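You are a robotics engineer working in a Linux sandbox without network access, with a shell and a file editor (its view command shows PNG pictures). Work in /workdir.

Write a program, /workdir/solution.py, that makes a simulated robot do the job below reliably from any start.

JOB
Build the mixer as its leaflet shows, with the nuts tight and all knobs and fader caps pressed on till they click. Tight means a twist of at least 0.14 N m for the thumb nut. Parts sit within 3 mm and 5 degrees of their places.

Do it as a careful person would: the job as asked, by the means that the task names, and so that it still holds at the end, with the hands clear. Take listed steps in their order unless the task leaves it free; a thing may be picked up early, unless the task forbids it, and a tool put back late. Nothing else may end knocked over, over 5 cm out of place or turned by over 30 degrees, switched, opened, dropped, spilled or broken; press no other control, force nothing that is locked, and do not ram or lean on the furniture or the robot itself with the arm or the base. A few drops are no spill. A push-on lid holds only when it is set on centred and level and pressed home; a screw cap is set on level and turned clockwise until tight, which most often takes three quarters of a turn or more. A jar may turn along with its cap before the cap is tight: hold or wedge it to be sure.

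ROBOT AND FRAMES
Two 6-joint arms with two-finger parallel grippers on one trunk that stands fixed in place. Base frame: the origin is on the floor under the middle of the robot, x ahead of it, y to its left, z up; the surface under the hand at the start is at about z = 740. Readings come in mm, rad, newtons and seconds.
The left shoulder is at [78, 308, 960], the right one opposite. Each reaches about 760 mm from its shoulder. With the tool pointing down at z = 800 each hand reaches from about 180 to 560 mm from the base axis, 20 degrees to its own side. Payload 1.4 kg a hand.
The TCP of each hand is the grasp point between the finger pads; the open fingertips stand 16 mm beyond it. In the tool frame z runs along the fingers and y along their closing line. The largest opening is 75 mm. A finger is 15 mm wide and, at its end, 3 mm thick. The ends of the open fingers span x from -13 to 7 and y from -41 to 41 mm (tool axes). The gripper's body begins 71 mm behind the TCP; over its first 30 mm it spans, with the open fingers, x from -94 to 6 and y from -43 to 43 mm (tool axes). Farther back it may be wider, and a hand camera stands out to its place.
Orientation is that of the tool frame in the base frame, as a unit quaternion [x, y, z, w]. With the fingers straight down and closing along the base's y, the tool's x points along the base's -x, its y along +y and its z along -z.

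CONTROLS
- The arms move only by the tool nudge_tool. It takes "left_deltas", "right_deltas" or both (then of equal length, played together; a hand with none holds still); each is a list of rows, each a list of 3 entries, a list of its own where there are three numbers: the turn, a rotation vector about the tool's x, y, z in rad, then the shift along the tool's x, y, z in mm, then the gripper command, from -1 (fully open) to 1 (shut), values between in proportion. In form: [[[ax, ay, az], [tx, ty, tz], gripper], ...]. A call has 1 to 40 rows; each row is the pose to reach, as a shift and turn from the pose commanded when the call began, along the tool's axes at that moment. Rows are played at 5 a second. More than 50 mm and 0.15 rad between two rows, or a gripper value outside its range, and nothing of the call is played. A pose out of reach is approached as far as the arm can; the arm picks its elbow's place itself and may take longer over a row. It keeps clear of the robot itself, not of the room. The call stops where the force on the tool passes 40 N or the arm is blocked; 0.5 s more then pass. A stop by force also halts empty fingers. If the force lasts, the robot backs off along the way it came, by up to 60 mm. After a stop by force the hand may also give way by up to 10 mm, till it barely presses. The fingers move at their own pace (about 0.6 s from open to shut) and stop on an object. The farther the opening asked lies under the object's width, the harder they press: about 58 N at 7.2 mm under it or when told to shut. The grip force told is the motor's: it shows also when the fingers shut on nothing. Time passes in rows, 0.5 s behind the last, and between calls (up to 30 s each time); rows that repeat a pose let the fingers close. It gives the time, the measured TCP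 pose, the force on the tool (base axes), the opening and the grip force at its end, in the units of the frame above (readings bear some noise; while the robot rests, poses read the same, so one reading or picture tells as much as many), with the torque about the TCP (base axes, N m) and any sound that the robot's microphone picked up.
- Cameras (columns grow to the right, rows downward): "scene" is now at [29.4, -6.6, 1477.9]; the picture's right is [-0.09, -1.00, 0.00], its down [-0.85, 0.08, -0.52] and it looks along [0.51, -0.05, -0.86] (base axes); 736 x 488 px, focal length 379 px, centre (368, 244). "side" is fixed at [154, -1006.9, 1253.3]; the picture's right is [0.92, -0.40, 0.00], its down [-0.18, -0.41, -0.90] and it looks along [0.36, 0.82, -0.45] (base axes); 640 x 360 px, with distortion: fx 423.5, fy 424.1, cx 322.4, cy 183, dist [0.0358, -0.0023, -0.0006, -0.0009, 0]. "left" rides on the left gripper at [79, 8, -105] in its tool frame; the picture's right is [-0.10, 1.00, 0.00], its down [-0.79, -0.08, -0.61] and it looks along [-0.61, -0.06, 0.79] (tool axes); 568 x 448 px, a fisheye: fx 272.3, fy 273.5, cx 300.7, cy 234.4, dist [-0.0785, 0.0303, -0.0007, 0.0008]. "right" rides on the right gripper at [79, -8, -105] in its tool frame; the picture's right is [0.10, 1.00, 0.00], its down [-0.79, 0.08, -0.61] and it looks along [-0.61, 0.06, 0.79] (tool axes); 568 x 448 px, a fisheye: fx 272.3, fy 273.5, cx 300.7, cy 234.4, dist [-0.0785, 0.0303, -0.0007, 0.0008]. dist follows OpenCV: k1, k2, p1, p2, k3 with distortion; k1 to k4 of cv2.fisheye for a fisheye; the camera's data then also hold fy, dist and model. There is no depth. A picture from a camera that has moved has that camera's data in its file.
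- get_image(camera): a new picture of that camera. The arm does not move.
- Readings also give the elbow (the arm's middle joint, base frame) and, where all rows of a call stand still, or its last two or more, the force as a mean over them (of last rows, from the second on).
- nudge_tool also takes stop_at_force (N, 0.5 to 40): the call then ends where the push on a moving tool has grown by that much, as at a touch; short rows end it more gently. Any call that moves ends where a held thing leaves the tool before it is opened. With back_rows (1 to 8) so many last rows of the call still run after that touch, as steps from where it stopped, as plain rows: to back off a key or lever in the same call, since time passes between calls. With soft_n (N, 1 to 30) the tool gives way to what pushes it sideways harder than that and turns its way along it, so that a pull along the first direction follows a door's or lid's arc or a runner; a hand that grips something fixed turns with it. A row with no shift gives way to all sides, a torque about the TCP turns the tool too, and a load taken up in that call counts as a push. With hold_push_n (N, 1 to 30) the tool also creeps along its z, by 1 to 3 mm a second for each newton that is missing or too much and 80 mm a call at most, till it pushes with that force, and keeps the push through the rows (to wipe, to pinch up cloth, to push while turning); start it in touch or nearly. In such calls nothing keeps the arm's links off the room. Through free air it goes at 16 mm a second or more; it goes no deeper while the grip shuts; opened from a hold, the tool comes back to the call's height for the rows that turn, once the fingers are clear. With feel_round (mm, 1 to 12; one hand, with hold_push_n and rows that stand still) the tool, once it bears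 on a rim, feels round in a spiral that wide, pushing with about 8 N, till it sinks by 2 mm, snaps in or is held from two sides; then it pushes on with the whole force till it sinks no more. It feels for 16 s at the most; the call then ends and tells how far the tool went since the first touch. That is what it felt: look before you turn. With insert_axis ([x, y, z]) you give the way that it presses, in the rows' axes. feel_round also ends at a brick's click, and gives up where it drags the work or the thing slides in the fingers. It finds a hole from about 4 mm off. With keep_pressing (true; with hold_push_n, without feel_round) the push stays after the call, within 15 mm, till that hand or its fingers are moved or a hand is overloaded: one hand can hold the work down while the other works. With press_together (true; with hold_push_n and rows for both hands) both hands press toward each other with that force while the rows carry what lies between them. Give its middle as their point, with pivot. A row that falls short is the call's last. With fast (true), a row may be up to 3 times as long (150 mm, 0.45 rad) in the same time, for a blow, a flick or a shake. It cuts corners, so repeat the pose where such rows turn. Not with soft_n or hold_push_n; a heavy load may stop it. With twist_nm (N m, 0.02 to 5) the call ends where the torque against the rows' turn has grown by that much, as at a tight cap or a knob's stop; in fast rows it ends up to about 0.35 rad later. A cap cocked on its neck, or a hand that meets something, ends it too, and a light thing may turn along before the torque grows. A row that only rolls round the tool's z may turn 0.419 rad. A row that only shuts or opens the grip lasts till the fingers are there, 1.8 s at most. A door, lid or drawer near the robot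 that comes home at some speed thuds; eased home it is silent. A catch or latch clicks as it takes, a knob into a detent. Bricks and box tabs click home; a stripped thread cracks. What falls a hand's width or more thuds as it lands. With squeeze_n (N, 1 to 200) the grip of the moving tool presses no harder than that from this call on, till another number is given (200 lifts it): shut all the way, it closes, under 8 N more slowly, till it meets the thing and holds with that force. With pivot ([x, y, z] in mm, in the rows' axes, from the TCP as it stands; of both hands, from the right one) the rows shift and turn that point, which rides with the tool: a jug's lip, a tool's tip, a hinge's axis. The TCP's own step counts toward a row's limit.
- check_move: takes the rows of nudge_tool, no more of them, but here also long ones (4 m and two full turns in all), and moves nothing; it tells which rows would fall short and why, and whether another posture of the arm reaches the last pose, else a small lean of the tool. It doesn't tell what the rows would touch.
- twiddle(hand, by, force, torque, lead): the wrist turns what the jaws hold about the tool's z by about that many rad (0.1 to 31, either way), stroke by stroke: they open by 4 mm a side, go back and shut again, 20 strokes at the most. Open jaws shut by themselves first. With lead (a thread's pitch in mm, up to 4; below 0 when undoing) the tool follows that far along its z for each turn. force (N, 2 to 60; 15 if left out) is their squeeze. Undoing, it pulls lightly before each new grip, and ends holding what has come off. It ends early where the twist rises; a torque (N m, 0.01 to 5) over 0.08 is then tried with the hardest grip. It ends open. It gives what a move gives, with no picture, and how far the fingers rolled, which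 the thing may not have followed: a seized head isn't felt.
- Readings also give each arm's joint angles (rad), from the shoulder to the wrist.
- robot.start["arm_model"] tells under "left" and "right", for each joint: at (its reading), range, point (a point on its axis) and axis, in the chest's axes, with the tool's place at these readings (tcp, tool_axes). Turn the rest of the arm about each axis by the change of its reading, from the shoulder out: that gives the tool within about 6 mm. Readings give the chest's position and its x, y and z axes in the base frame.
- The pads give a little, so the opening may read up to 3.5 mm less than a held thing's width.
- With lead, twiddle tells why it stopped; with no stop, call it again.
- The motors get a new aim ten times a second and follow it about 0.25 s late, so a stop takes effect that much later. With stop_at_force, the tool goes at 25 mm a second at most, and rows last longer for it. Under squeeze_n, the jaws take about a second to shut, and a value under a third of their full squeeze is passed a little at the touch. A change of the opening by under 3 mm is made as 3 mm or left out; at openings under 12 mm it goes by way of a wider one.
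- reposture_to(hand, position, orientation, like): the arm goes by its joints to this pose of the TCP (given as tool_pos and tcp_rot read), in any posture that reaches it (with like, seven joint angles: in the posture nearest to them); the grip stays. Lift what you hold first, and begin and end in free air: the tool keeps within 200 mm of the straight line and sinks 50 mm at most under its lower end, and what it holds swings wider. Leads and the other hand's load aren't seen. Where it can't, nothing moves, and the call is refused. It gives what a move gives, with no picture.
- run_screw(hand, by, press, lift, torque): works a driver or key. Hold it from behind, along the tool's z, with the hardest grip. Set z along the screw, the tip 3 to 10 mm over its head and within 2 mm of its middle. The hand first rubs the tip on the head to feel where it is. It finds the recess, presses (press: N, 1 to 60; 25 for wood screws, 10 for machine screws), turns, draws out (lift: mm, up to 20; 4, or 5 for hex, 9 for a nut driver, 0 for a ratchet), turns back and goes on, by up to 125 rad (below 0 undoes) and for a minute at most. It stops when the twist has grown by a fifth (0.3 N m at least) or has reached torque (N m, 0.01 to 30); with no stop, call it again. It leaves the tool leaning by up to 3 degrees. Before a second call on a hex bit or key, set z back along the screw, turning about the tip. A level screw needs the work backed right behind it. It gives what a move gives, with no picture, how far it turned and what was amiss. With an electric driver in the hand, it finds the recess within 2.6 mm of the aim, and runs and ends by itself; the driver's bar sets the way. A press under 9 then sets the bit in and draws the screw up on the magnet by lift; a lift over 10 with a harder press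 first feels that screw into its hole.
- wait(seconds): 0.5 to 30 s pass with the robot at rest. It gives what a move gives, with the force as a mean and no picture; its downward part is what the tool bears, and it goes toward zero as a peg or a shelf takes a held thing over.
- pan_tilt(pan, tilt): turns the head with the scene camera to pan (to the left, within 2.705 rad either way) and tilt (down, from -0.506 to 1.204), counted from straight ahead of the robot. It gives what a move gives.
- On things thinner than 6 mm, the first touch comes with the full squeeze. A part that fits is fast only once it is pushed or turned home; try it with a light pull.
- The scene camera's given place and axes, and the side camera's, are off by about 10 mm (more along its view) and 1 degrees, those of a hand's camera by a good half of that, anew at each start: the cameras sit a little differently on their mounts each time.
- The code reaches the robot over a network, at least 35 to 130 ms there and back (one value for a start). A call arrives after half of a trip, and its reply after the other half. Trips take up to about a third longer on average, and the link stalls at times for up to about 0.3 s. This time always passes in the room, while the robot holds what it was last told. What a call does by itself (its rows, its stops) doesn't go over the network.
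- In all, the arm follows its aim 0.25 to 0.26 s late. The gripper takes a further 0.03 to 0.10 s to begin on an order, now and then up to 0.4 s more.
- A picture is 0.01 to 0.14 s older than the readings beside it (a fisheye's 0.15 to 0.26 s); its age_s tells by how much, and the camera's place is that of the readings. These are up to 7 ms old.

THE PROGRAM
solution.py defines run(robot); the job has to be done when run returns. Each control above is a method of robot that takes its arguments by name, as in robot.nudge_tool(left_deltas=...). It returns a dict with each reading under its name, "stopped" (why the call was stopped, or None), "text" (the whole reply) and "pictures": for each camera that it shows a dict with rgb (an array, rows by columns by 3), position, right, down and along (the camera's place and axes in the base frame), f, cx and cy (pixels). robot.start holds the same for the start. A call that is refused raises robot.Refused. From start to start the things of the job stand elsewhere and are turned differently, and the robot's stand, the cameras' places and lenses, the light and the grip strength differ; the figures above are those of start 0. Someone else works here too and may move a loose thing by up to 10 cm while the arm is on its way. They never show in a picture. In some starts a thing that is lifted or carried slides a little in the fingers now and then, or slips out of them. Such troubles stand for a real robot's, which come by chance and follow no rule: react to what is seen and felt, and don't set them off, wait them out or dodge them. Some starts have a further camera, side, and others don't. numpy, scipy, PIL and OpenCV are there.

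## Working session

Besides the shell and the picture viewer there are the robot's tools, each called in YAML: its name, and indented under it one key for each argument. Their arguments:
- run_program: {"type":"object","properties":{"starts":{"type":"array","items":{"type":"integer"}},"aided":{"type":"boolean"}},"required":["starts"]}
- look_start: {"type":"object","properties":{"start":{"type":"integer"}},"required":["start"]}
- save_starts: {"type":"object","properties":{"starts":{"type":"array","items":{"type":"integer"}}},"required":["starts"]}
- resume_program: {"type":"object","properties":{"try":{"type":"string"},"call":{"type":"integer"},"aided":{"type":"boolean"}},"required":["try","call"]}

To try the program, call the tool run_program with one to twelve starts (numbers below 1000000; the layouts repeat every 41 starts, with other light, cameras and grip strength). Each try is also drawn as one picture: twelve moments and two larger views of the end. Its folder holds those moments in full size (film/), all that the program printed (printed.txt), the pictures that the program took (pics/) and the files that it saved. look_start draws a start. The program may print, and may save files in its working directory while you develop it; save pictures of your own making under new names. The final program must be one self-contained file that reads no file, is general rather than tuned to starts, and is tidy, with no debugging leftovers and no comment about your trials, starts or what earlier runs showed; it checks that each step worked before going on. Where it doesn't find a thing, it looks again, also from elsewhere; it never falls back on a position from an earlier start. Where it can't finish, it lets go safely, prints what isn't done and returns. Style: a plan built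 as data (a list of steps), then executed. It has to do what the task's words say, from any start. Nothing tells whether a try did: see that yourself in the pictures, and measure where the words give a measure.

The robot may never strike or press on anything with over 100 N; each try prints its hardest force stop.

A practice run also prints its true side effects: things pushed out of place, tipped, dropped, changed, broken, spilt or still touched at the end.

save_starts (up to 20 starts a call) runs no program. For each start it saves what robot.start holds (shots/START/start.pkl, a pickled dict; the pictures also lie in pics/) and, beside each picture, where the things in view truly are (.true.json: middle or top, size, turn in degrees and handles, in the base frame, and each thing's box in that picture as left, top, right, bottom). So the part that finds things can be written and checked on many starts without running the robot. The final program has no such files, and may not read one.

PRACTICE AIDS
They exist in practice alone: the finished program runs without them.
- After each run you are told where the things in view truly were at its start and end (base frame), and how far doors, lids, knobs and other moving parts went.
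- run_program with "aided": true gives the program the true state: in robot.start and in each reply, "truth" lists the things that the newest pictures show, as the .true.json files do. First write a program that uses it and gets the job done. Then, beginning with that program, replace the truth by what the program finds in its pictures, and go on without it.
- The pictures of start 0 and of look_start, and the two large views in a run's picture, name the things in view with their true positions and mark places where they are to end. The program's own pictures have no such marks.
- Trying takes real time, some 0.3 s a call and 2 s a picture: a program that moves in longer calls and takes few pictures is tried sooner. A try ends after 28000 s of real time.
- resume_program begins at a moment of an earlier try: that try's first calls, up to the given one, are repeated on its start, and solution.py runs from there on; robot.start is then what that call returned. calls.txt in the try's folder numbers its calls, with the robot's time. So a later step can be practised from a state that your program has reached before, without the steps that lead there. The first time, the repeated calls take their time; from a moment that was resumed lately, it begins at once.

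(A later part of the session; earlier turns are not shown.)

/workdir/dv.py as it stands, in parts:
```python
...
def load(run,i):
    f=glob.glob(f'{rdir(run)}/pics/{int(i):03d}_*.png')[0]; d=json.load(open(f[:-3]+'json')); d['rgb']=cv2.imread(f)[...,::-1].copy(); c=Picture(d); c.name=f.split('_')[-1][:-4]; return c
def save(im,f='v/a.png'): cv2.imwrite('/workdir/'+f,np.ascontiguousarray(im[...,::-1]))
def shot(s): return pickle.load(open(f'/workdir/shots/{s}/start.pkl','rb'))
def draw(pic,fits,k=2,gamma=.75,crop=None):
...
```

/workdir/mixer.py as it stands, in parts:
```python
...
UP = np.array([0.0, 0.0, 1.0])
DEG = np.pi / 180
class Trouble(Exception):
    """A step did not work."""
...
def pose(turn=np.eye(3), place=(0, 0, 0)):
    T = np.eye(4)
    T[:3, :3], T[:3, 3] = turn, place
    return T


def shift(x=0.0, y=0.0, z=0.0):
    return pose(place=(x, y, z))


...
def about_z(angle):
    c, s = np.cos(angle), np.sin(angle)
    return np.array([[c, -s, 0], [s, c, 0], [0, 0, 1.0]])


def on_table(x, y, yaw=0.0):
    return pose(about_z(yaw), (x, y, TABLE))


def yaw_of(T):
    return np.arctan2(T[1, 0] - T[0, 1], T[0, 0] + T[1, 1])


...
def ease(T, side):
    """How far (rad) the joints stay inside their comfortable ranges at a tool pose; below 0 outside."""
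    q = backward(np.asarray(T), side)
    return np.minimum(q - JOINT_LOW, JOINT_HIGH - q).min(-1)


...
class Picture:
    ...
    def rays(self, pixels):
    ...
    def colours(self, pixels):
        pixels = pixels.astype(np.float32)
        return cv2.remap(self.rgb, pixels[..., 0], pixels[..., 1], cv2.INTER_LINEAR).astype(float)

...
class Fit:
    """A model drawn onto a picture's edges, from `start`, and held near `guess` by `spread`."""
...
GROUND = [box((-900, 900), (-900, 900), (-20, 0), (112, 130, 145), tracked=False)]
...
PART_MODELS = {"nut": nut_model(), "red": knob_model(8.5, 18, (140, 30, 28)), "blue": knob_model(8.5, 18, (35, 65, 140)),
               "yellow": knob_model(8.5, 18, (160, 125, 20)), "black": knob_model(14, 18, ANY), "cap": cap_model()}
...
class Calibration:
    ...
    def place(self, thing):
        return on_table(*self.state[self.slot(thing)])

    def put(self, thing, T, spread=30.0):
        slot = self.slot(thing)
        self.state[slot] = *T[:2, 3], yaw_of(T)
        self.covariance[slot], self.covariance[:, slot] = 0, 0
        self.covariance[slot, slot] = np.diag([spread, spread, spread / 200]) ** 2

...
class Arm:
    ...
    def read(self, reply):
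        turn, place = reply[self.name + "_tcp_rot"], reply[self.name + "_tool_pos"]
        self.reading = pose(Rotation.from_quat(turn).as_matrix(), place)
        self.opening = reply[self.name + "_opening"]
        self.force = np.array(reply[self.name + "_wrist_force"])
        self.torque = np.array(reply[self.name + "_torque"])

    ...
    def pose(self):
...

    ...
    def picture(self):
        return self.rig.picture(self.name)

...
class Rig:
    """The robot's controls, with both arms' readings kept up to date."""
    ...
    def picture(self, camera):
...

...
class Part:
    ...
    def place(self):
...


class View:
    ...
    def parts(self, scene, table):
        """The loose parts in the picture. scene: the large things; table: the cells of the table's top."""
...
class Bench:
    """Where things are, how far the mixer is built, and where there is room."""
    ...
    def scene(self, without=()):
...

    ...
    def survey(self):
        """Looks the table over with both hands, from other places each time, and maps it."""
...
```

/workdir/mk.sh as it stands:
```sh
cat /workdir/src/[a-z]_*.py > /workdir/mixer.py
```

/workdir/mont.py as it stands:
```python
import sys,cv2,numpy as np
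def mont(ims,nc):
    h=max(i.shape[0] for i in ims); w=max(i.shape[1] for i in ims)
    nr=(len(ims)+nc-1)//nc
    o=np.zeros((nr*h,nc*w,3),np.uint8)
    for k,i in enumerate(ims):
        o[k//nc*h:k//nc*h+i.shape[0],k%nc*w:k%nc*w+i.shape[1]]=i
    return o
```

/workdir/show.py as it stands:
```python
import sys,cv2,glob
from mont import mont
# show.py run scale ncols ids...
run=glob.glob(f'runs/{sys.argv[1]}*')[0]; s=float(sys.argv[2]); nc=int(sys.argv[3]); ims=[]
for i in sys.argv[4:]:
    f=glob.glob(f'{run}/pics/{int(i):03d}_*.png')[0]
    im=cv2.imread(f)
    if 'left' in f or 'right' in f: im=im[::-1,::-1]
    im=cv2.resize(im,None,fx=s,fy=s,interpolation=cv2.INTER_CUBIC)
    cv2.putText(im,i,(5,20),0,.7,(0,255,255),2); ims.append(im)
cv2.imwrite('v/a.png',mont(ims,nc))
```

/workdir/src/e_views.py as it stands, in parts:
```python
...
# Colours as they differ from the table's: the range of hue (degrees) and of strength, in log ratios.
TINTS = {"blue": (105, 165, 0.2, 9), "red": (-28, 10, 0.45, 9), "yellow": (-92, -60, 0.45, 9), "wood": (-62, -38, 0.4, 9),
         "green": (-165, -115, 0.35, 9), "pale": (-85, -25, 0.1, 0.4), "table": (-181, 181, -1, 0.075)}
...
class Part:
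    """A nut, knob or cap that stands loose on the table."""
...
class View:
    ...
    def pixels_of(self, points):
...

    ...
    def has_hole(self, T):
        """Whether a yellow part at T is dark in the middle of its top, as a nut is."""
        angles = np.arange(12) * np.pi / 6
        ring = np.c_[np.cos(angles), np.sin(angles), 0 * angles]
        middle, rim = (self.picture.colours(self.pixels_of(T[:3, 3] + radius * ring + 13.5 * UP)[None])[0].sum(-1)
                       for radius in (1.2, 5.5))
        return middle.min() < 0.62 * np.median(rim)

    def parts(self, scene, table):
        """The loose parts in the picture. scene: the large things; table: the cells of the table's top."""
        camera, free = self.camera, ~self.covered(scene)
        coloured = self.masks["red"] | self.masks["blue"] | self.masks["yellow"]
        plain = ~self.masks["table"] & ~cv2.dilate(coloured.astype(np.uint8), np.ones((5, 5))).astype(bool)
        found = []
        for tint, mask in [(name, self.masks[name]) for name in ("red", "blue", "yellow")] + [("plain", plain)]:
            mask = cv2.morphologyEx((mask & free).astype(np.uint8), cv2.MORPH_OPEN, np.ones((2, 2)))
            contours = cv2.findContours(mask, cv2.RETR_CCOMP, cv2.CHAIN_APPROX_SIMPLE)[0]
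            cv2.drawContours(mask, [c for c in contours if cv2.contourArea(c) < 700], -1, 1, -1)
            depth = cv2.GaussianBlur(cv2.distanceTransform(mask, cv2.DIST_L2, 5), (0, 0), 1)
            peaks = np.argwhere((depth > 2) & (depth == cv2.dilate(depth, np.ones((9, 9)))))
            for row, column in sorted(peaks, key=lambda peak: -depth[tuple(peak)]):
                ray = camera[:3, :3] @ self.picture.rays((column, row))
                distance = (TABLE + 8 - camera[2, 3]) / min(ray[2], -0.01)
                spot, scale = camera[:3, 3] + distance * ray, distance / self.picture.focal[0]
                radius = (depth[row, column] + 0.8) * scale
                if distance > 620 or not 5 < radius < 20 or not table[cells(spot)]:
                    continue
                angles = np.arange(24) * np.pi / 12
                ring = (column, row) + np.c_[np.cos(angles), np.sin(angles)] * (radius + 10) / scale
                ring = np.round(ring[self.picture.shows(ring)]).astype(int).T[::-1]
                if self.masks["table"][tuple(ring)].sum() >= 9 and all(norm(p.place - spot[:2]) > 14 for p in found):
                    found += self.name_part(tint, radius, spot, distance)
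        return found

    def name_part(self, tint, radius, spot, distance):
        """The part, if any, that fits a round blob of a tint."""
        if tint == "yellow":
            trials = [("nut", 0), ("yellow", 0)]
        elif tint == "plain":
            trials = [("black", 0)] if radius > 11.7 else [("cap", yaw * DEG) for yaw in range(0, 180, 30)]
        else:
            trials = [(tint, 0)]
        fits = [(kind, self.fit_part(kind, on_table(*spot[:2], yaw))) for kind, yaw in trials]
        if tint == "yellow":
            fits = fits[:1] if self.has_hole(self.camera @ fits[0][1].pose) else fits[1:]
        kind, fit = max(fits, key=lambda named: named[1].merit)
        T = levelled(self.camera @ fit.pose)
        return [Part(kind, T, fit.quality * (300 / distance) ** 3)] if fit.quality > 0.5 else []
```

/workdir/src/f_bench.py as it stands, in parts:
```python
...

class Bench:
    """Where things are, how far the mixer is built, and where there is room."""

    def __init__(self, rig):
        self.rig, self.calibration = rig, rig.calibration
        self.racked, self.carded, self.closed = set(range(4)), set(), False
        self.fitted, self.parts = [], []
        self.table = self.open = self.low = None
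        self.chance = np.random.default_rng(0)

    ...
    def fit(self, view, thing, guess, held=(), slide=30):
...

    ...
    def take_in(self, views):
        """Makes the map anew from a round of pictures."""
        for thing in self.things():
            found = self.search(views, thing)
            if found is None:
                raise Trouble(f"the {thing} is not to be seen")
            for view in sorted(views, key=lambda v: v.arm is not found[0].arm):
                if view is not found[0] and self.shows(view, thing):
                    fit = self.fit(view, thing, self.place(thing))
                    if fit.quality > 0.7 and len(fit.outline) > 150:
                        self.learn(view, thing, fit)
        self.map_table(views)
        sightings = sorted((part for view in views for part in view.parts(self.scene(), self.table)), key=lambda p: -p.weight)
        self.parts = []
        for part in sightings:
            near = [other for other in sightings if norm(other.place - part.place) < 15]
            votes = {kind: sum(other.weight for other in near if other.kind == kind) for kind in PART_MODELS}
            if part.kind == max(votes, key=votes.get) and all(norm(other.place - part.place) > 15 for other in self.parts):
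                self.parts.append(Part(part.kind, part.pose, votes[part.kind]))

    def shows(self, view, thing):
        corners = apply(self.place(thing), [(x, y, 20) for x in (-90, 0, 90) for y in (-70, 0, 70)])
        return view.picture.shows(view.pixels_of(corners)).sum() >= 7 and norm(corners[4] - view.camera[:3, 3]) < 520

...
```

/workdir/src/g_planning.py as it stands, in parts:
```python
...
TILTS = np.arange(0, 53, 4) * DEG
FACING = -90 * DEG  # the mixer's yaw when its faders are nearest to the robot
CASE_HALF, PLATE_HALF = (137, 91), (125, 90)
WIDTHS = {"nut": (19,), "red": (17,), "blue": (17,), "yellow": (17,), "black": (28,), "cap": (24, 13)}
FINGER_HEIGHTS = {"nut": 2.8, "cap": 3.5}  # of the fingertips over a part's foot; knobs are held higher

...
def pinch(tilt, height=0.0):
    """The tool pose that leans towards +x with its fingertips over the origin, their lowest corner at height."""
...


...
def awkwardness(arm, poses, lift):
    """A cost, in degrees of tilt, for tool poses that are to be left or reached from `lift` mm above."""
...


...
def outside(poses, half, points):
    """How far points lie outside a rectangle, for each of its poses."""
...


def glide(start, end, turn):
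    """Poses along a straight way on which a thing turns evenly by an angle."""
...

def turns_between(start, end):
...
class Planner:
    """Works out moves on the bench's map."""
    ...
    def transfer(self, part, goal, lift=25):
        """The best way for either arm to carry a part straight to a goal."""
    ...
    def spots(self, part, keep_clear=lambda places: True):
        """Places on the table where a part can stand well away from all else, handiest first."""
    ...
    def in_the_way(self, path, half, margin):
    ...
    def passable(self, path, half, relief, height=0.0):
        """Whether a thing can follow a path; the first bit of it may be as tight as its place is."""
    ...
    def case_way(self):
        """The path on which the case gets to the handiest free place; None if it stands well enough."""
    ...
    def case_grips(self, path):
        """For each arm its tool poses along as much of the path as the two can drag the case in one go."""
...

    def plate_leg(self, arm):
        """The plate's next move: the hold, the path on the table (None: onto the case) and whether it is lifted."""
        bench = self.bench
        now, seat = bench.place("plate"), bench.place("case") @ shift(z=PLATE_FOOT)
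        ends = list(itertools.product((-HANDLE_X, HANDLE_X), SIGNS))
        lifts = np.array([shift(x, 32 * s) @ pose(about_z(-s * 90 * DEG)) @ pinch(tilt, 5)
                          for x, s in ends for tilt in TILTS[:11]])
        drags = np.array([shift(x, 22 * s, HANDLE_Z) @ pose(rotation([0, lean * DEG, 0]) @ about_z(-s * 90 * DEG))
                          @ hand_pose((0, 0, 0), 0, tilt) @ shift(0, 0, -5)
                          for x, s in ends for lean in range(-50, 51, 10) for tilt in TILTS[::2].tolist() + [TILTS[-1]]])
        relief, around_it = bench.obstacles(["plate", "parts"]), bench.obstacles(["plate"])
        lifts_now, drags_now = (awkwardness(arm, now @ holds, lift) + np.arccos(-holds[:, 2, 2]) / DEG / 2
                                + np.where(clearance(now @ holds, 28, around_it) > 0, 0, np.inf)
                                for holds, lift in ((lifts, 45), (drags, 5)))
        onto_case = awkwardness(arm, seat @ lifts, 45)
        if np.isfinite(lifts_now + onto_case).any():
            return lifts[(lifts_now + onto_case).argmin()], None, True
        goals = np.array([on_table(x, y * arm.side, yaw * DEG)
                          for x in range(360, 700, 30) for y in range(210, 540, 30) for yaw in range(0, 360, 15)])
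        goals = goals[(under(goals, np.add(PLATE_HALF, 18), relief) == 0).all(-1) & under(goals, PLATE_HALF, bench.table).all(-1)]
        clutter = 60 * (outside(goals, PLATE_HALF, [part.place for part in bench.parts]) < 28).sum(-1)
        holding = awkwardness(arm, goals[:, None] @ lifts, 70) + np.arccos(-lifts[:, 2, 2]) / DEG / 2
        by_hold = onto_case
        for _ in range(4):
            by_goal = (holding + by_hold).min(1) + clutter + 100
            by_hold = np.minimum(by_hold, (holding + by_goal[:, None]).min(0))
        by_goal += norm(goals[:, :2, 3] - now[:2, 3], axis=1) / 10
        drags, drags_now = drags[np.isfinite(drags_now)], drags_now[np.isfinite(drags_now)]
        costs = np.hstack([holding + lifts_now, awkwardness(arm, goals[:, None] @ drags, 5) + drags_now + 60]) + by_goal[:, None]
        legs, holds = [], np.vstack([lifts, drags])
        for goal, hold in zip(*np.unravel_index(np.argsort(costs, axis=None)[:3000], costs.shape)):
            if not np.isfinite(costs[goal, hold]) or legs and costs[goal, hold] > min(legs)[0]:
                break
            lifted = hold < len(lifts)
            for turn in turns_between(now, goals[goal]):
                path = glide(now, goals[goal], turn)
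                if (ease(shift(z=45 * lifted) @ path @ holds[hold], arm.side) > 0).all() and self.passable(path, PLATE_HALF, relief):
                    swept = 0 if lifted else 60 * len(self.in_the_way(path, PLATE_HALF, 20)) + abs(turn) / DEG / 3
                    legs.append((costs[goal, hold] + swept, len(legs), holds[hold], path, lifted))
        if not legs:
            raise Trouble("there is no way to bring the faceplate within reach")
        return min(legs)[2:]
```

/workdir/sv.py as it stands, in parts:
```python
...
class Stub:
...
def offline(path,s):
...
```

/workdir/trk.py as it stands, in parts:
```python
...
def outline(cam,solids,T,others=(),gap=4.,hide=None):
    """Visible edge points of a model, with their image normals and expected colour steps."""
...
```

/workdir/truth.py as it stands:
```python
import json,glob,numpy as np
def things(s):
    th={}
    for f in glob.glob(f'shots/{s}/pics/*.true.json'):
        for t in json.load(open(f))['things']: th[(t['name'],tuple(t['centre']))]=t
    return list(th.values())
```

View /workdir/v/a.png

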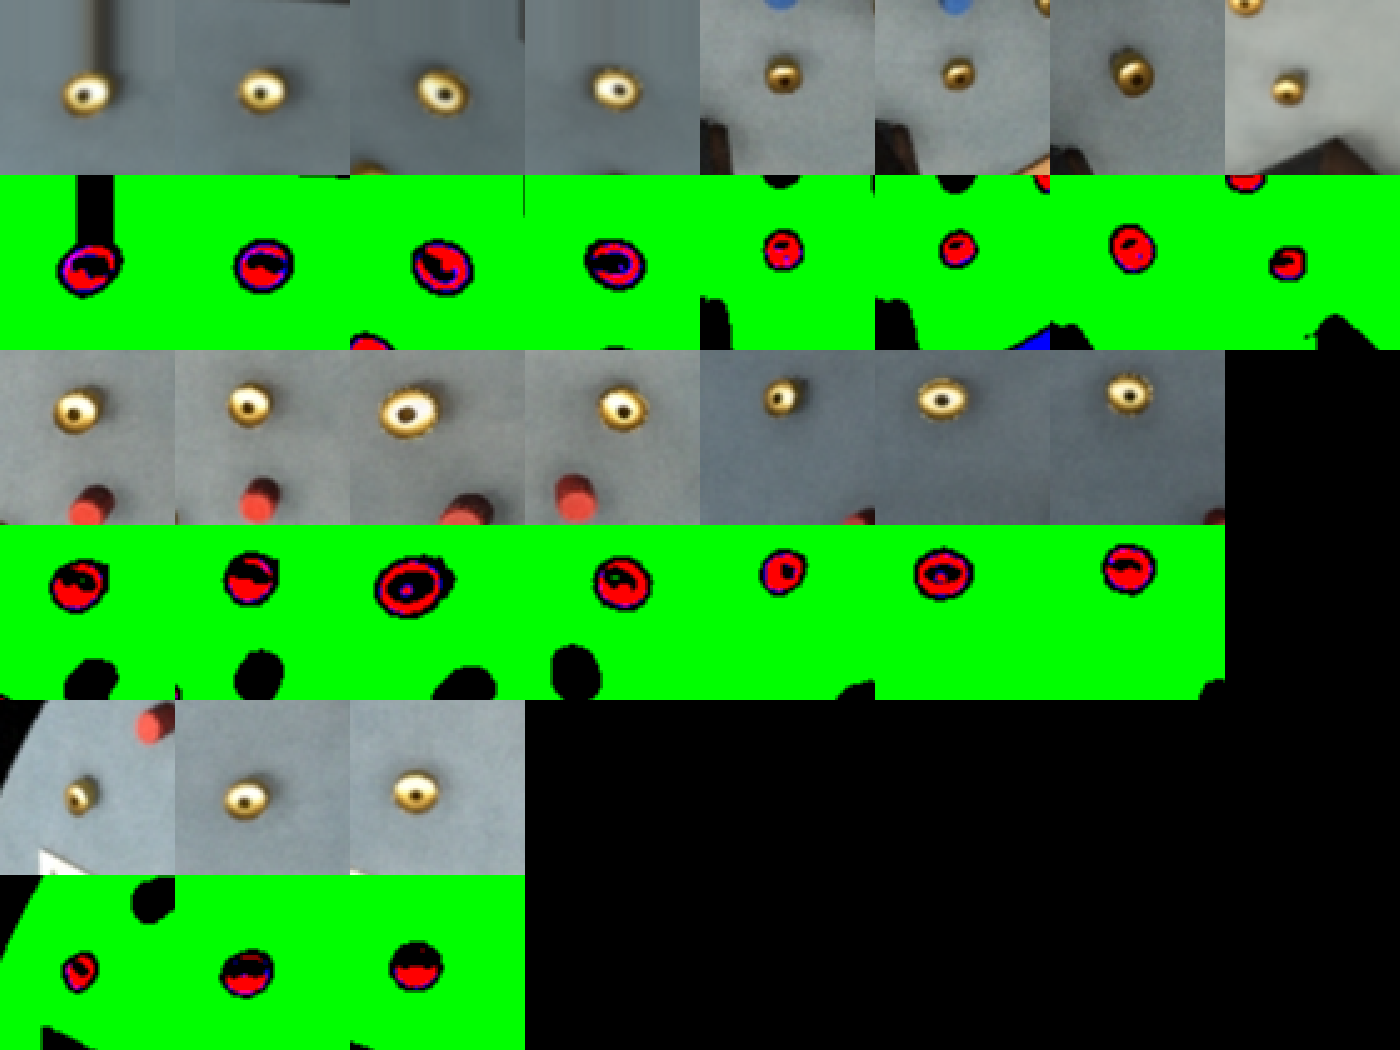

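```bash
cd /workdir; ls runs/014_start12/pics | grep png | tail -22 | tr '\n' ' '; python3 show.py 014 0.8 3 $(ls runs/014_start12/pics | grep png | tail -9 | cut -c1-3)
```

```text
286_right.png 289_scene.png 296_right.png 300_right.png 303_right.png 306_right.png 312_right.png 320_left.png 329_left.png 337_left.png 
```

View /workdir/v/a.png

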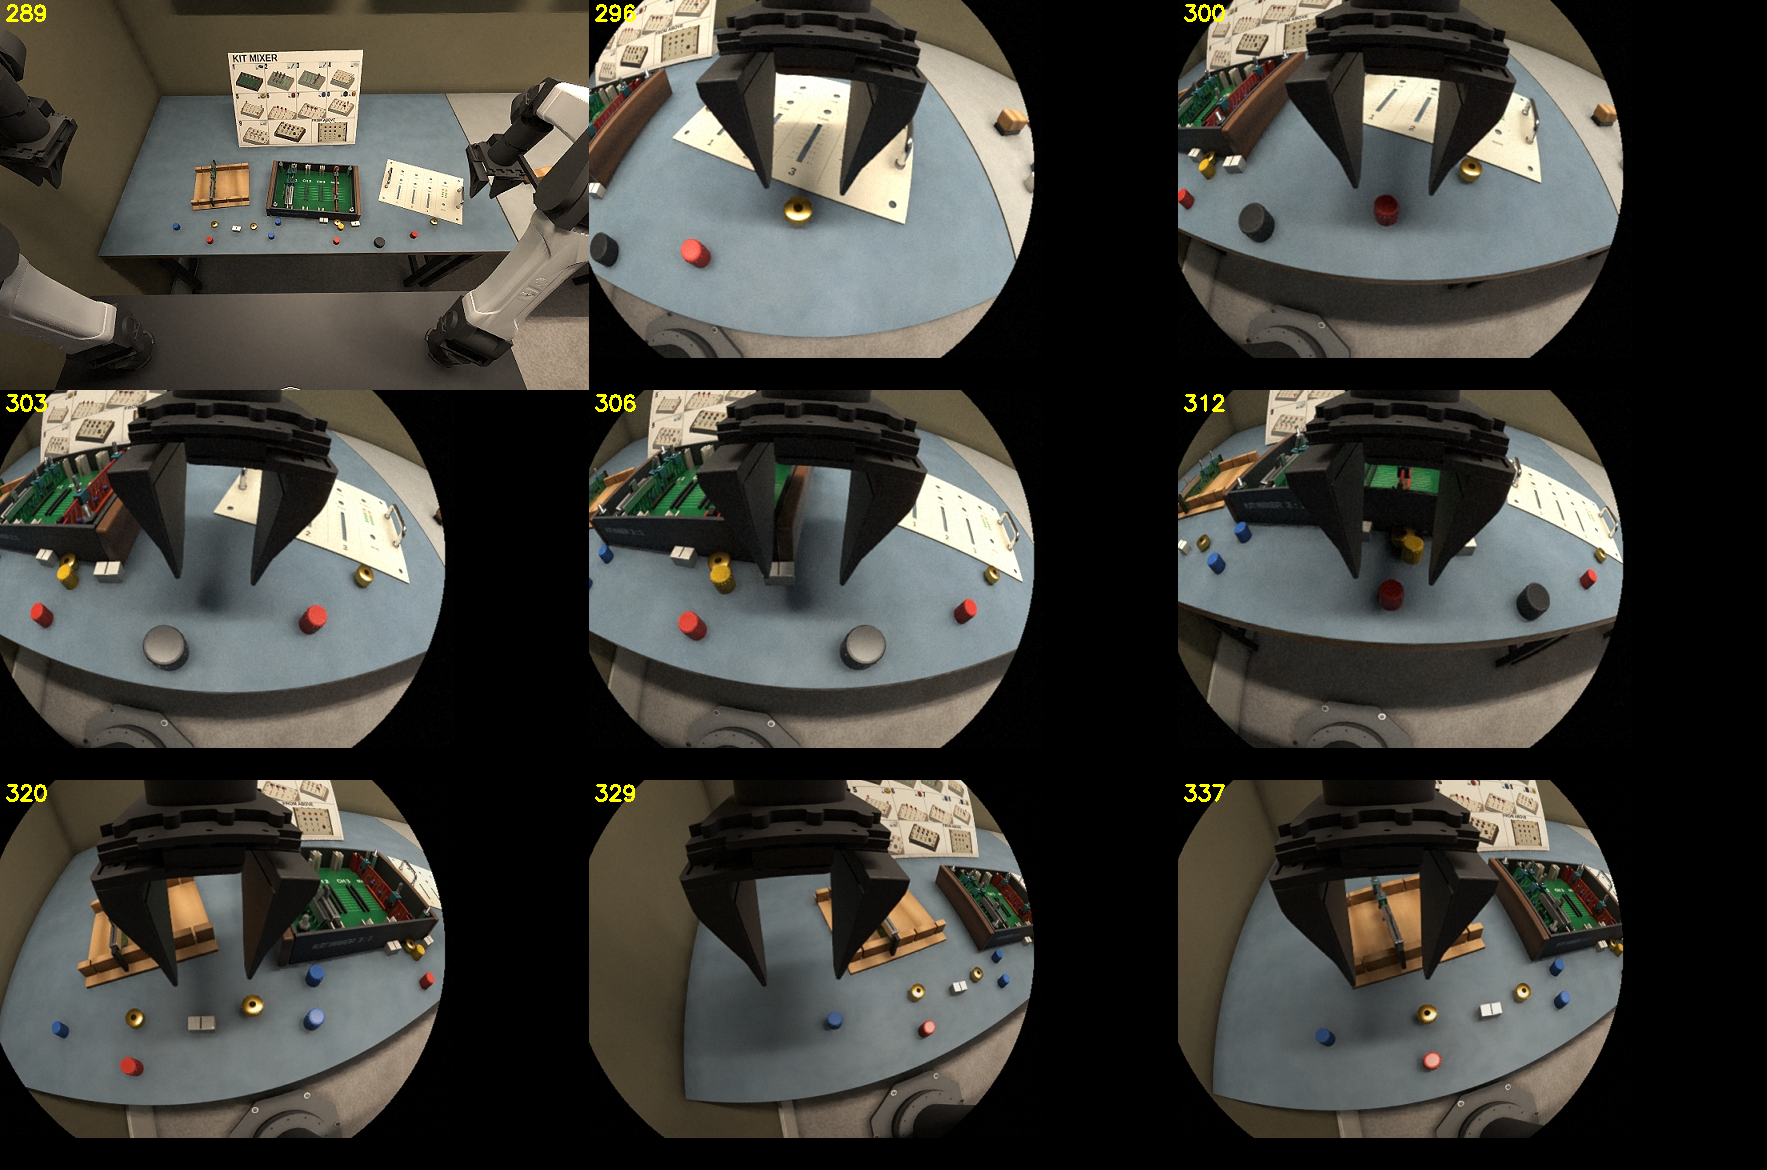

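```bash
cd /workdir; cat > t16.py <<'E'
from dv import *
ims=[]
for i,px in((296,(261,265)),(320,(316,282)),(337,(311,292)),(320,(168,297)),(300,(366,211))):
    pic=load('014',i); H,W=pic.rgb.shape[:2]; px=np.array([W-1-px[0],H-1-px[1]],float); C=pic.pose; r=C[:3,:3]@pic.rays(px); p=C[:3,3]+r*(748-C[2,3])/r[2]
    f=Fit(pic,PART_MODELS['nut']+GROUND,inv(C)@on_table(*p[:2]),(1e-3,1e-3,1e-3,20,20,8),reaches=(5,3,2,2),spacing=2.)
    print(i,f.quality,(C@f.pose)[:3,3],norm(f.pose[:3,3]))
    a=draw(pic,[f],8,crop=6); b=draw(pic,[type('o',(),dict(pixels=np.array([f.outline.pixels.min(0),f.outline.pixels.max(0)]),__len__=lambda s:2))()],8,crop=6)
    ims.append(np.vstack([a,b]))
save(mont(ims,5))
E
python3 t16.py
```

```text
296 0.9436619718309859 [ 378.9  -424.87  755.07] 154.75411529310608
320 0.7115384615384616 [376.9   97.02 738.96] 210.99129094627406
337 0.7777777777777778 [390.73 220.17 735.91] 237.09505613242004
320 0.8541666666666666 [380.93 213.02 735.11] 230.06350143623334
300 0.9464285714285714 [ 380.25 -423.65  745.34] 192.4770194504338
```

View /workdir/v/a.png

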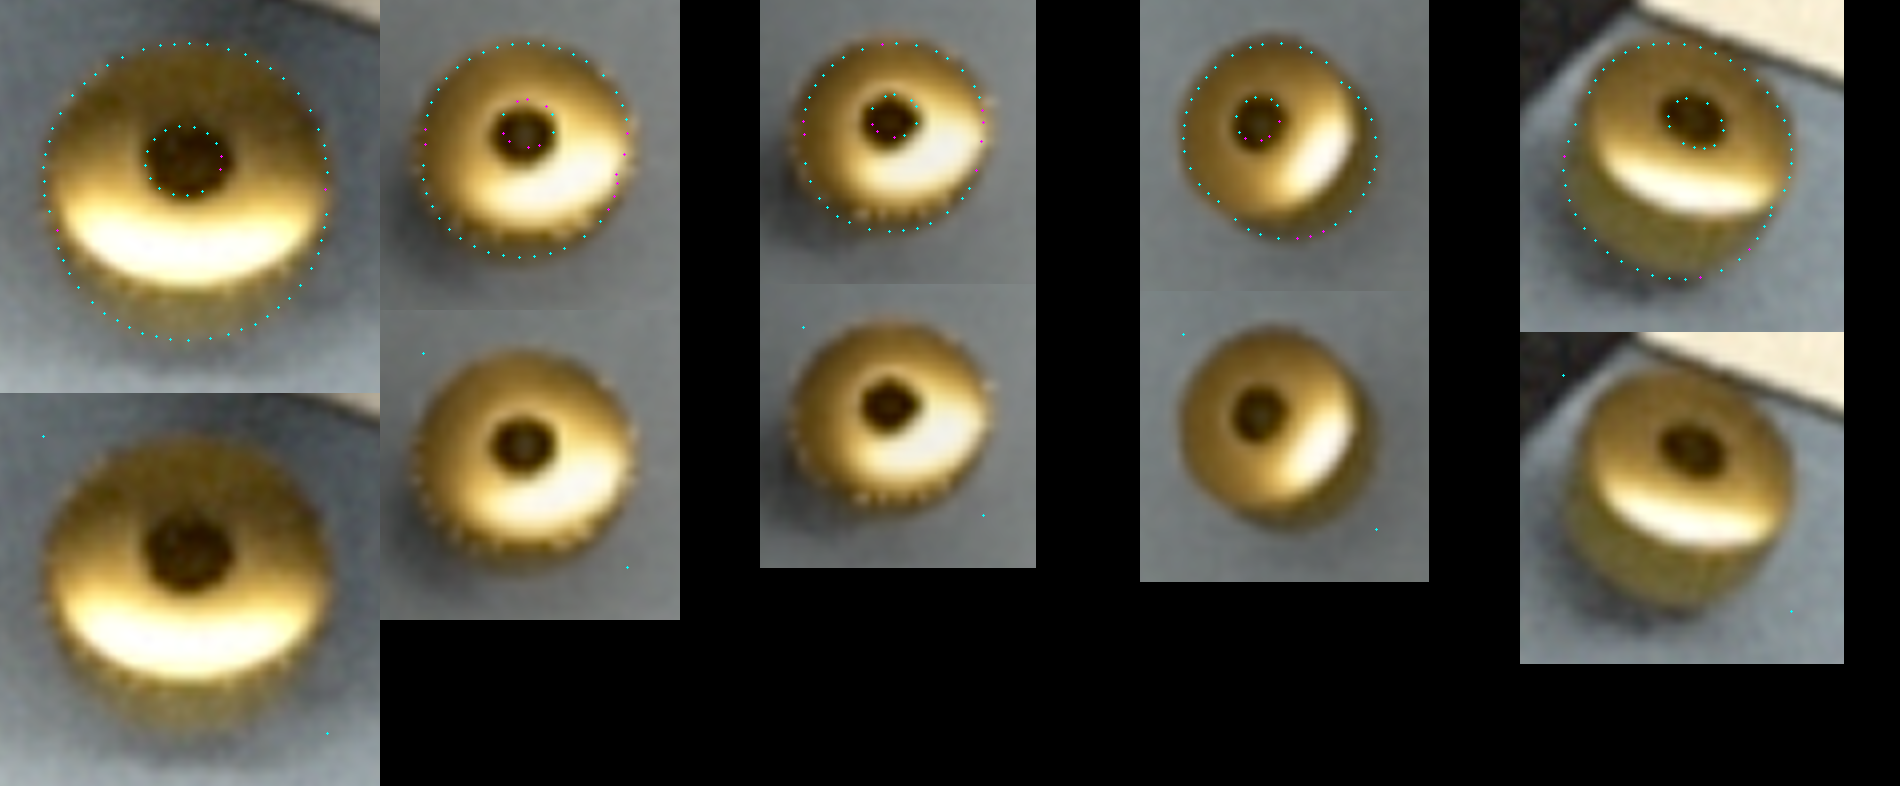

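```bash
cd /workdir; python3 - <<'E'
import re
p='src/e_views.py'; s=open(p).read()
s=s.replace('''"yellow": (-92, -60, 0.45, 9)''','''"yellow": (-96, -54, 0.38, 9)''')
s=s.replace('''            contours = cv2.findContours(mask, cv2.RETR_CCOMP, cv2.CHAIN_APPROX_SIMPLE)[0]
            cv2.drawContours(mask, [c for c in contours if cv2.contourArea(c) < 700], -1, 1, -1)
''','''            for contour in cv2.findContours(mask, cv2.RETR_CCOMP, cv2.CHAIN_APPROX_SIMPLE)[0]:
                if cv2.contourArea(contour) < 700:
                    cv2.drawContours(mask, [cv2.convexHull(contour) if tint == "yellow" else contour], -1, 1, -1)
''')
s=s.replace('''        middle, rim = (self.picture.colours(self.pixels_of(T[:3, 3] + radius * ring + 13.5 * UP)[None])[0].sum(-1)
                       for radius in (1.2, 5.5))
        return middle.min() < 0.62 * np.median(rim)
''','''        top = T[:3, 3] + 13.5 * UP
        middles = top + np.vstack([radius * ring for radius in (0.5, 1.5, 2.5)])
        dark = self.picture.colours(self.pixels_of(middles)[None])[0].sum(-1)
        rim = self.picture.colours(self.pixels_of(middles[dark.argmin()] + 4.5 * ring)[None])[0].sum(-1)
        return dark.min() < 0.7 * np.percentile(rim, 20)
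''')
s=s.replace('''        return [Part(kind, T, fit.quality * (300 / distance) ** 3)] if fit.quality > 0.5 else []''','''        sure = fit.quality > (0.2 if kind == "nut" else 0.5)
        return [Part(kind, T, (0.5 + fit.quality / 2) * (300 / distance) ** 3)] if sure else []''')
open(p,'w').write(s)
p='src/f_bench.py'; s=open(p).read()
s=s.replace("near = [other for other in sightings if norm(other.place - part.place) < 15]","near = [other for other in sightings if norm(other.place - part.place) < 16]")
s=s.replace("all(norm(other.place - part.place) > 15 for other in self.parts)","all(norm(other.place - part.place) > 16 + 10 * (part.weight < 0.4) for other in self.parts)")
open(p,'w').write(s)
E
sh mk.sh; (python3 sv.py 017 1 12 13 24 > v/o1.txt & python3 sv.py 017 10 17 4 7 > v/o2.txt; wait); cat v/o1.txt v/o2.txt
```

```text
1 17s rack [ 2. -1.] -0.0; case [ 2. -1.] -0.5; plate [ 1. -0.] -0.5; {'nut': [5.0, 4.5, 1.9, 0.6], 'red': [4.6, 4.9, 1.9], 'blue': [2.2, 3.3, 1.8], 'yellow': [5.9], 'black': [3.6], 'cap': [4.4, 3.5, 1.2]}
12 18s rack [-16.  32.] 4.2; case [ 4. 35.] 4.0; plate [28. 35.] 3.6; {'nut': [6.0, 4.8, 4.6, 1.7], 'red': [3.6, 3.3, 1.7], 'blue': [4.8, 2.6, 2.2], 'yellow': [4.6], 'black': [1.5], 'cap': [4.1, 3.8, 4.9]}
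  MISS nut [385.0, 226.0, 746.0] 28
  MISS nut [425.0, -152.0, 746.0] 29
  MISS nut [385.0, -428.0, 746.0] 37
  MISS red [335.0, 232.0, 749.0] 25
  MISS red [344.0, -357.0, 749.0] 31
  MISS blue [379.0, 338.0, 749.0] 33
13 13s rack [ -6. -13.] -1.8; case [-13. -12.] -1.1; plate [-18. -15.] -1.8; {'nut': [6.2, 5.7, 4.9, 4.4], 'red': [6.1, 5.8, 5.0], 'blue': [5.0, 6.0, 3.2], 'yellow': [5.0], 'black': [3.5], 'cap': [4.9, 3.6, 4.7]}
24 12s rack [-13. -11.] -1.2; case [-17. -11.] -0.7; plate [-21. -12.] -0.5; {'nut': [6.5, 5.1, 3.6, 2.2], 'red': [5.0, 4.8, 6.2], 'blue': [3.5, 2.7, 1.3], 'yellow': [5.9], 'black': [3.0], 'cap': [3.2, 5.9, 3.2, 1.4]}
10 16s rack [ 0. -7.] -1.4; case [-5. -7.] -1.2; plate [-8. -9.] -0.9; {'nut': [5.2, 4.8, 4.8, 4.6], 'red': [4.0, 4.3, 3.5], 'blue': [3.5, 2.5, 2.4], 'yellow': [5.8], 'black': [3.7], 'cap': [5.4, 6.2, 4.4]}
17 17s rack [-19.   4.] 0.3; case [-19.   4.] -0.3; plate [-16.   2.] 0.5; {'nut': [5.3, 3.5, 2.6, 1.7], 'red': [5.6, 5.5, 1.2], 'blue': [5.9, 4.1, 2.2], 'yellow': [5.9], 'black': [4.6], 'cap': [5.5, 4.0, 0.9]}
4 14s rack [ 6. -6.] -0.2; case [ 4. -6.] -0.4; plate [ 4. -7.] -0.6; {'nut': [4.8, 6.3, 5.0, 5.4], 'red': [5.4, 4.8, 2.5], 'blue': [5.6, 6.1, 4.4], 'yellow': [4.4], 'black': [1.9], 'cap': [4.6, 4.7, 3.5]}
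7 11s rack [-5. -3.] -0.6; case [-6. -3.] -0.2; plate [-4. -5.] 0.2; {'nut': [5.8, 4.3, 5.5, 3.8], 'red': [6.3, 4.8, 4.5], 'blue': [5.6, 4.7, 0.8], 'yellow': [3.9], 'black': [4.5], 'cap': [4.9, 2.1, 3.3]}
```

```bash
cd /workdir; cat > t15.py <<'E'
from sv import *
s=24
d,rig,views=offline(f'runs/017_start{s}/survey.pkl',s); v=pickle.load(open(f'v/bench{s}.pkl','rb')); rig.calibration=v['calibration']; b=Bench(rig); vars(b).update(v)
print([(p.kind,p.place.round(0),round(p.weight,1)) for p in b.parts if p.kind in('cap','nut')])
for w in views: print([(p.kind,p.place.round(0),round(p.weight,1)) for p in w.parts(b.scene(),b.table) if p.kind=='cap'])
E
python3 t15.py
```

```text
[('nut', array([ 368., -119.]), np.float64(6.5)), ('nut', array([310., 108.]), np.float64(5.1)), ('cap', array([ 297., -111.]), np.float64(3.2)), ('cap', array([399., 245.]), np.float64(5.9)), ('nut', array([268.,  71.]), np.float64(3.6)), ('nut', array([ 308., -363.]), np.float64(2.2)), ('cap', array([ 288., -124.]), np.float64(3.2)), ('cap', array([ 356., -504.]), np.float64(1.4))]
[('cap', array([399., 246.]), np.float64(0.5))]
[('cap', array([ 297., -111.]), np.float64(1.1)), ('cap', array([398., 246.]), np.float64(0.2))]
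[('cap', array([400., 246.]), np.float64(0.7))]
[('cap', array([ 287., -121.]), np.float64(1.0)), ('cap', array([399., 247.]), np.float64(0.2)), ('cap', array([ 356., -501.]), np.float64(0.3))]
[('cap', array([400., 248.]), np.float64(0.8))]
[]
[('cap', array([399., 245.]), np.float64(1.1)), ('cap', array([ 287., -123.]), np.float64(0.2)), ('cap', array([ 277., -232.]), np.float64(0.1))]
[('cap', array([ 287., -120.]), np.float64(0.6))]
[('cap', array([399., 248.]), np.float64(1.0))]
[('cap', array([ 357., -503.]), np.float64(0.6))]
[('cap', array([ 287., -123.]), np.float64(0.5)), ('cap', array([398., 247.]), np.float64(0.7))]
[]
[('cap', array([ 288., -124.]), np.float64(0.7)), ('cap', array([399., 246.]), np.float64(0.7))]
[('cap', array([ 356., -504.]), np.float64(0.6)), ('cap', array([ 286., -122.]), np.float64(0.3))]
```

```bash
cd /workdir; python3 - <<'E'
p='src/f_bench.py'; s=open(p).read()
old=s[s.index("        sightings = sorted((part for view"):s.index("    def shows(self, view, thing):")]
new='''        self.parts = agreed([part for view in views for part in view.parts(self.scene(), self.table)])

'''
s=s.replace(old,new)
s=s.replace('''class Bench:
''','''def agreed(sightings):
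    """The parts that several sightings add up to."""
    def support(part, radius):
        return sum(other.weight for other in sightings if other.kind == part.kind and norm(other.place - part.place) < radius)

    parts = []
    for part in sorted(sightings, key=lambda part: -support(part, 16) - support(part, 5) - part.weight):
        if all(norm(other.place - part.place) > 20 + 8 * (support(part, 5) < 0.5) for other in parts):
            parts.append(Part(part.kind, part.pose, support(part, 16)))
    return parts


class Bench:
''')
open(p,'w').write(s)

p='src/g_planning.py'; s=open(p).read()
s=s.replace('''        """The plate's next move: the hold, the path on the table (None: onto the case) and whether it is lifted."""''',
'''        """The plate's next move: the hold, the path over the table and the height at which it is followed."""''')
s=s.replace('''        if np.isfinite(lifts_now + onto_case).any():
            return lifts[(lifts_now + onto_case).argmin()], None, True
''','''        direct = lifts_now + onto_case
        for hold, turn in itertools.product(lifts[np.argsort(direct)[:np.isfinite(direct).sum()]], turns_between(now, seat)):
            path = glide(now, bench.place("case"), turn)
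            if (ease(shift(z=45) @ path @ hold, arm.side) > 0).all() and self.passable(path, PLATE_HALF, relief, OVER_CASE):
                return hold, path, OVER_CASE
''')
s=s.replace('''            lifted = hold < len(lifts)
            for turn in turns_between(now, goals[goal]):
                path = glide(now, goals[goal], turn)
                if (ease(shift(z=45 * lifted) @ path @ holds[hold], arm.side) > 0).all() and self.passable(path, PLATE_HALF, relief):
                    swept = 0 if lifted else 60 * len(self.in_the_way(path, PLATE_HALF, 20)) + abs(turn) / DEG / 3
                    legs.append((costs[goal, hold] + swept, len(legs), holds[hold], path, lifted))
''','''            height = OVER_PARTS if hold < len(lifts) else 0.0
            for turn in turns_between(now, goals[goal]):
                path = glide(now, goals[goal], turn)
                if (ease(shift(z=height) @ path @ holds[hold], arm.side) > 0).all() and self.passable(path, PLATE_HALF, relief):
                    swept = 0 if height else 60 * len(self.in_the_way(path, PLATE_HALF, 20)) + abs(turn) / DEG / 3
                    legs.append((costs[goal, hold] + swept, len(legs), holds[hold], path, height))
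''')
s=s.replace('''CASE_HALF, PLATE_HALF = (137, 91), (125, 90)
''','''CASE_HALF, PLATE_HALF = (137, 91), (125, 90)
OVER_PARTS, OVER_CASE = 45.0, 88.0  # heights at which the faceplate is carried
''')
s=s.replace('''    def plate_leg(self, arm):''','''    def card_grip(self, main, start, end):
        """The arm and the hold with which a card gets from one place to another."""
        holds = np.array([shift(y=0 if main else -17) @ pose(about_z(90 * DEG)) @ pinch(tilt, 21.5) for tilt in TILTS[4:]])
        costs = np.array([awkwardness(arm, start @ holds, 65) + awkwardness(arm, end @ holds, 65) + TILTS[4:] / DEG
                          for arm in self.arms])
        if not np.isfinite(costs).any():
            raise Trouble("the card is out of reach")
        arm, hold = np.unravel_index(costs.argmin(), costs.shape)
        return self.arms[arm], holds[hold]

    def plate_leg(self, arm):''')
open(p,'w').write(s)
E
cat > t17.py <<'E'
from sv import *
import time
for s in (1,4,7,10,12,13,17,24):
    rig=Rig(Stub(shot(s))); v=pickle.load(open(f'v/bench{s}.pkl','rb')); rig.calibration=v['calibration']; b=Bench(rig); vars(b).update(v); P=Planner(b); t=time.time()
    f=lambda T:'(%.0f %.0f %.0f)'%(T[0,3],T[1,3],yaw_of(T)/DEG)
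    print('==',s,'case',f(b.place('case')),'rack',f(b.place('rack')),'plate',f(b.place('plate')))
    def clear(path,half):
        for p in P.in_the_way(path,half,20):
            for spot in P.spots(p,lambda pl:outside(path,half,pl).min(0)>35)[:60]:
                tr=P.transfer(p,spot,8)
                if np.isfinite(tr.cost): print('   clear',p.kind,f(p.pose),'->',f(spot),tr.arm.name,round(tr.cost)); p.pose=spot; break
            else: print('   NO SPOT',p.kind,f(p.pose))
    try:
        for k in range(8):
            path=P.case_way()
            if path is None: break
            clear(path,CASE_HALF); g=P.case_grips(path); n=len(g[rig.left])
            print('  drag',n,'of',len(path),f(path[n-1]),'goal',f(path[-1]),[ (x[0][:2,3].round(0),round(np.arccos(-x[0][2,2])/DEG)) for x in g.values()]); rig.calibration.put('case',path[n-1])
        a,h=P.card_grip(False,b.place('rack')@shift(66,0,6),b.place('case')@shift(69,0,8)); print('  card',a.name,round(np.arccos(-h[2,2])/DEG))
        b.racked=set(); b.carded=set(range(4))
        for k in range(5):
            h,path,z=P.plate_leg(rig.right); print('  plate',h[:3,3].round(0),round(np.arccos(-h[2,2])/DEG),f(path[-1]),len(path),z)
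            if z==OVER_CASE: break
            clear(path[-1:] if z else path,PLATE_HALF); rig.calibration.put('plate',path[-1])
    except Trouble as e: print('  TROUBLE',e)
    print('  %.0fs'%(time.time()-t))
E
sh mk.sh; python3 t17.py
```

```text
== 1 case (574 107 -79) rack (530 375 -90) plate (542 -284 -98)
   clear cap (331 128 7) -> (325 205 -90) left 15
   clear red (381 -21 -0) -> (340 -260 -90) right 0
   clear black (389 98 -0) -> (340 325 -90) left 0
   clear nut (376 191 0) -> (370 235 -90) left 0
   NO SPOT cap (312 -56 46)
  drag 17 of 17 (410 10 -90) goal (410 10 -90) [(array([480., 202.]), 0), (array([515., -17.]), 20)]
  card left 16
  plate [111. -31.  21.] 0 (410 10 -90) 28 88.0
  2s
== 4 case (679 -20 -95) rack (657 283 -89) plate (764 -413 39)
   clear red (433 124 0) -> (445 310 -90) left 0
   clear blue (451 -53 0) -> (445 -230 -90) right 0
   clear nut (444 18 -0) -> (490 -200 -90) right 9
   clear nut (484 118 -0) -> (490 205 -90) left 0
   clear blue (528 -64 0) -> (430 -350 -90) right 11
   clear yellow (536 -105 -0) -> (430 -410 -90) right 9
  drag 16 of 16 (510 0 -90) goal (510 0 -90) [(array([608.,  98.]), 32), (array([ 588., -123.]), 24)]
  card left 32
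  plate [-113.   24.   35.] 38 (660 -390 -15) 15 0.0
  plate [-111.  -39.   22.] 40 (510 0 -90) 36 88.0
  1s
== 7 case (590 11 -89) rack (571 294 -93) plate (740 -411 -95)
   clear nut (447 -92 -0) -> (385 -230 -90) right 4
   clear blue (424 100 0) -> (370 310 -90) left 1
   clear red (376 109 -0) -> (370 370 -90) left 0
   clear yellow (384 41 -0) -> (385 -290 -90) right 4
  drag 13 of 13 (450 10 -90) goal (450 10 -90) [(array([511., 121.]), 8), (array([ 515., -101.]), 8)]
  card left 16
  plate [-110.  -26.   34.] 49 (690 -420 -90) 6 0.0
  plate [-111.  -38.   22.] 32 (450 10 -90) 43 88.0
  1s
== 10 case (617 -3 75) rack (644 312 -76) plate (665 -348 -118)
   clear cap (420 75 68) -> (400 220 -90) left 14
   clear black (445 -166 0) -> (385 -245 -90) right 0
   clear cap (410 -1 62) -> (385 -305 -90) right 7
   clear cap (398 -69 106) -> (445 -245 -90) right 16
  drag 30 of 59 (520 0 0) goal (470 0 -90) [(array([566., 128.]), 52), (array([ 654., -130.]), 40)]
  drag 32 of 32 (470 0 -90) goal (470 0 -90) [(array([403.,  76.]), 32), (array([625., -76.]), 36)]
  card left 32
  plate [111. -36.  22.] 20 (470 0 -90) 35 88.0
  1s
== 12 case (561 -39 -84) rack (512 255 -81) plate (580 -367 -107)
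   clear nut (437 -125 0) -> (400 -230 -90) right 4
   clear red (339 -112 -0) -> (400 -290 -90) right 2
   clear nut (369 132 -0) -> (325 310 -90) left 0
   clear cap (410 -75 -169) -> (460 -230 -90) right 4
   clear yellow (390 -122 0) -> (355 -290 -90) right 0
   clear blue (388 60 -0) -> (310 400 -90) left 0
   clear cap (394 -167 15) -> (430 -335 -90) right 6
   clear blue (343 77 0) -> (310 175 -90) left 1
  drag 15 of 15 (410 0 -90) goal (410 0 -90) [(array([474.,  63.]), 4), (array([ 499., -158.]), 0)]
  card left 16
  plate [111. -33.  22.] 8 (410 0 -90) 35 88.0
  1s
== 13 case (618 -112 -96) rack (604 230 -126) plate (661 -418 -15)
   clear nut (385 -141 -0) -> (370 -275 -90) right 1
   clear cap (380 -85 87) -> (370 -335 -90) right 22
   clear red (437 -202 -0) -> (370 -395 -90) right 0
   clear red (398 -36 0) -> (385 175 -90) left 2
   clear red (443 147 -0) -> (385 325 -90) left 0
   clear nut (424 78 -0) -> (445 265 -90) left 0
   clear cap (442 -42 8) -> (430 -305 -90) right 4
   clear cap (480 -189 150) -> (370 -455 -90) right 15
   clear blue (436 14 -0) -> (460 175 -90) left 1
   clear nut (489 44 -0) -> (385 385 -90) left 7
  drag 19 of 19 (440 0 -90) goal (440 0 -90) [(array([548.,   6.]), 28), (array([ 530., -215.]), 4)]
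  card left 16
  plate [-111.  -38.   23.] 28 (440 0 -90) 41 88.0
  1s
== 17 case (540 64 -91) rack (525 316 -92) plate (616 -352 -171)
   clear red (405 152 -0) -> (370 220 -90) left 1
   clear red (405 -81 -0) -> (370 -185 -90) right 2
   clear cap (389 -46 95) -> (460 -185 -90) right 8
   clear yellow (408 45 0) -> (355 280 -90) left 1
   clear blue (406 89 -0) -> (385 325 -90) left 2
   clear blue (366 -93 -0) -> (370 -260 -90) right 0
   clear cap (525 -153 92) -> (370 -365 -90) right 8
  drag 11 of 11 (440 0 -90) goal (440 0 -90) [(array([468., 176.]), 0), (array([462., -46.]), 4)]
  card left 16
  plate [111. -31.  21.] 0 (440 0 -90) 34 88.0
  1s
== 24 case (524 -106 90) rack (536 213 -106) plate (557 -455 108)
   clear nut (368 -119 -0) -> (280 -305 -90) right 1
   clear yellow (378 -46 0) -> (280 160 -90) left 2
   clear nut (310 108 0) -> (325 190 -90) left 1
   clear red (312 -32 -0) -> (265 25 -90) left 1
   clear cap (297 -111 140) -> (265 -170 -90) left 26
   clear blue (314 27 -0) -> (280 115 -90) left 0
   clear cap (288 -124 -40) -> (280 -410 -90) right 44
  drag 31 of 60 (460 -60 178) goal (410 -30 -90) [(array([593.,   7.]), 36), (array([ 442., -219.]), 32)]
  drag 7 of 32 (460 -60 -166) goal (410 -30 -90) [(array([347.,  22.]), 24), (array([ 346., -133.]), 8)]
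  drag 28 of 28 (410 -30 -90) goal (410 -30 -90) [(array([544.,  41.]), 24), (array([ 370., -161.]), 8)]
  card left 20
  plate [111.  31.  21.] 0 (570 -450 165) 16 45.0
  plate [111. -31.  21.] 0 (410 -30 -90) 39 88.0
  1s
```

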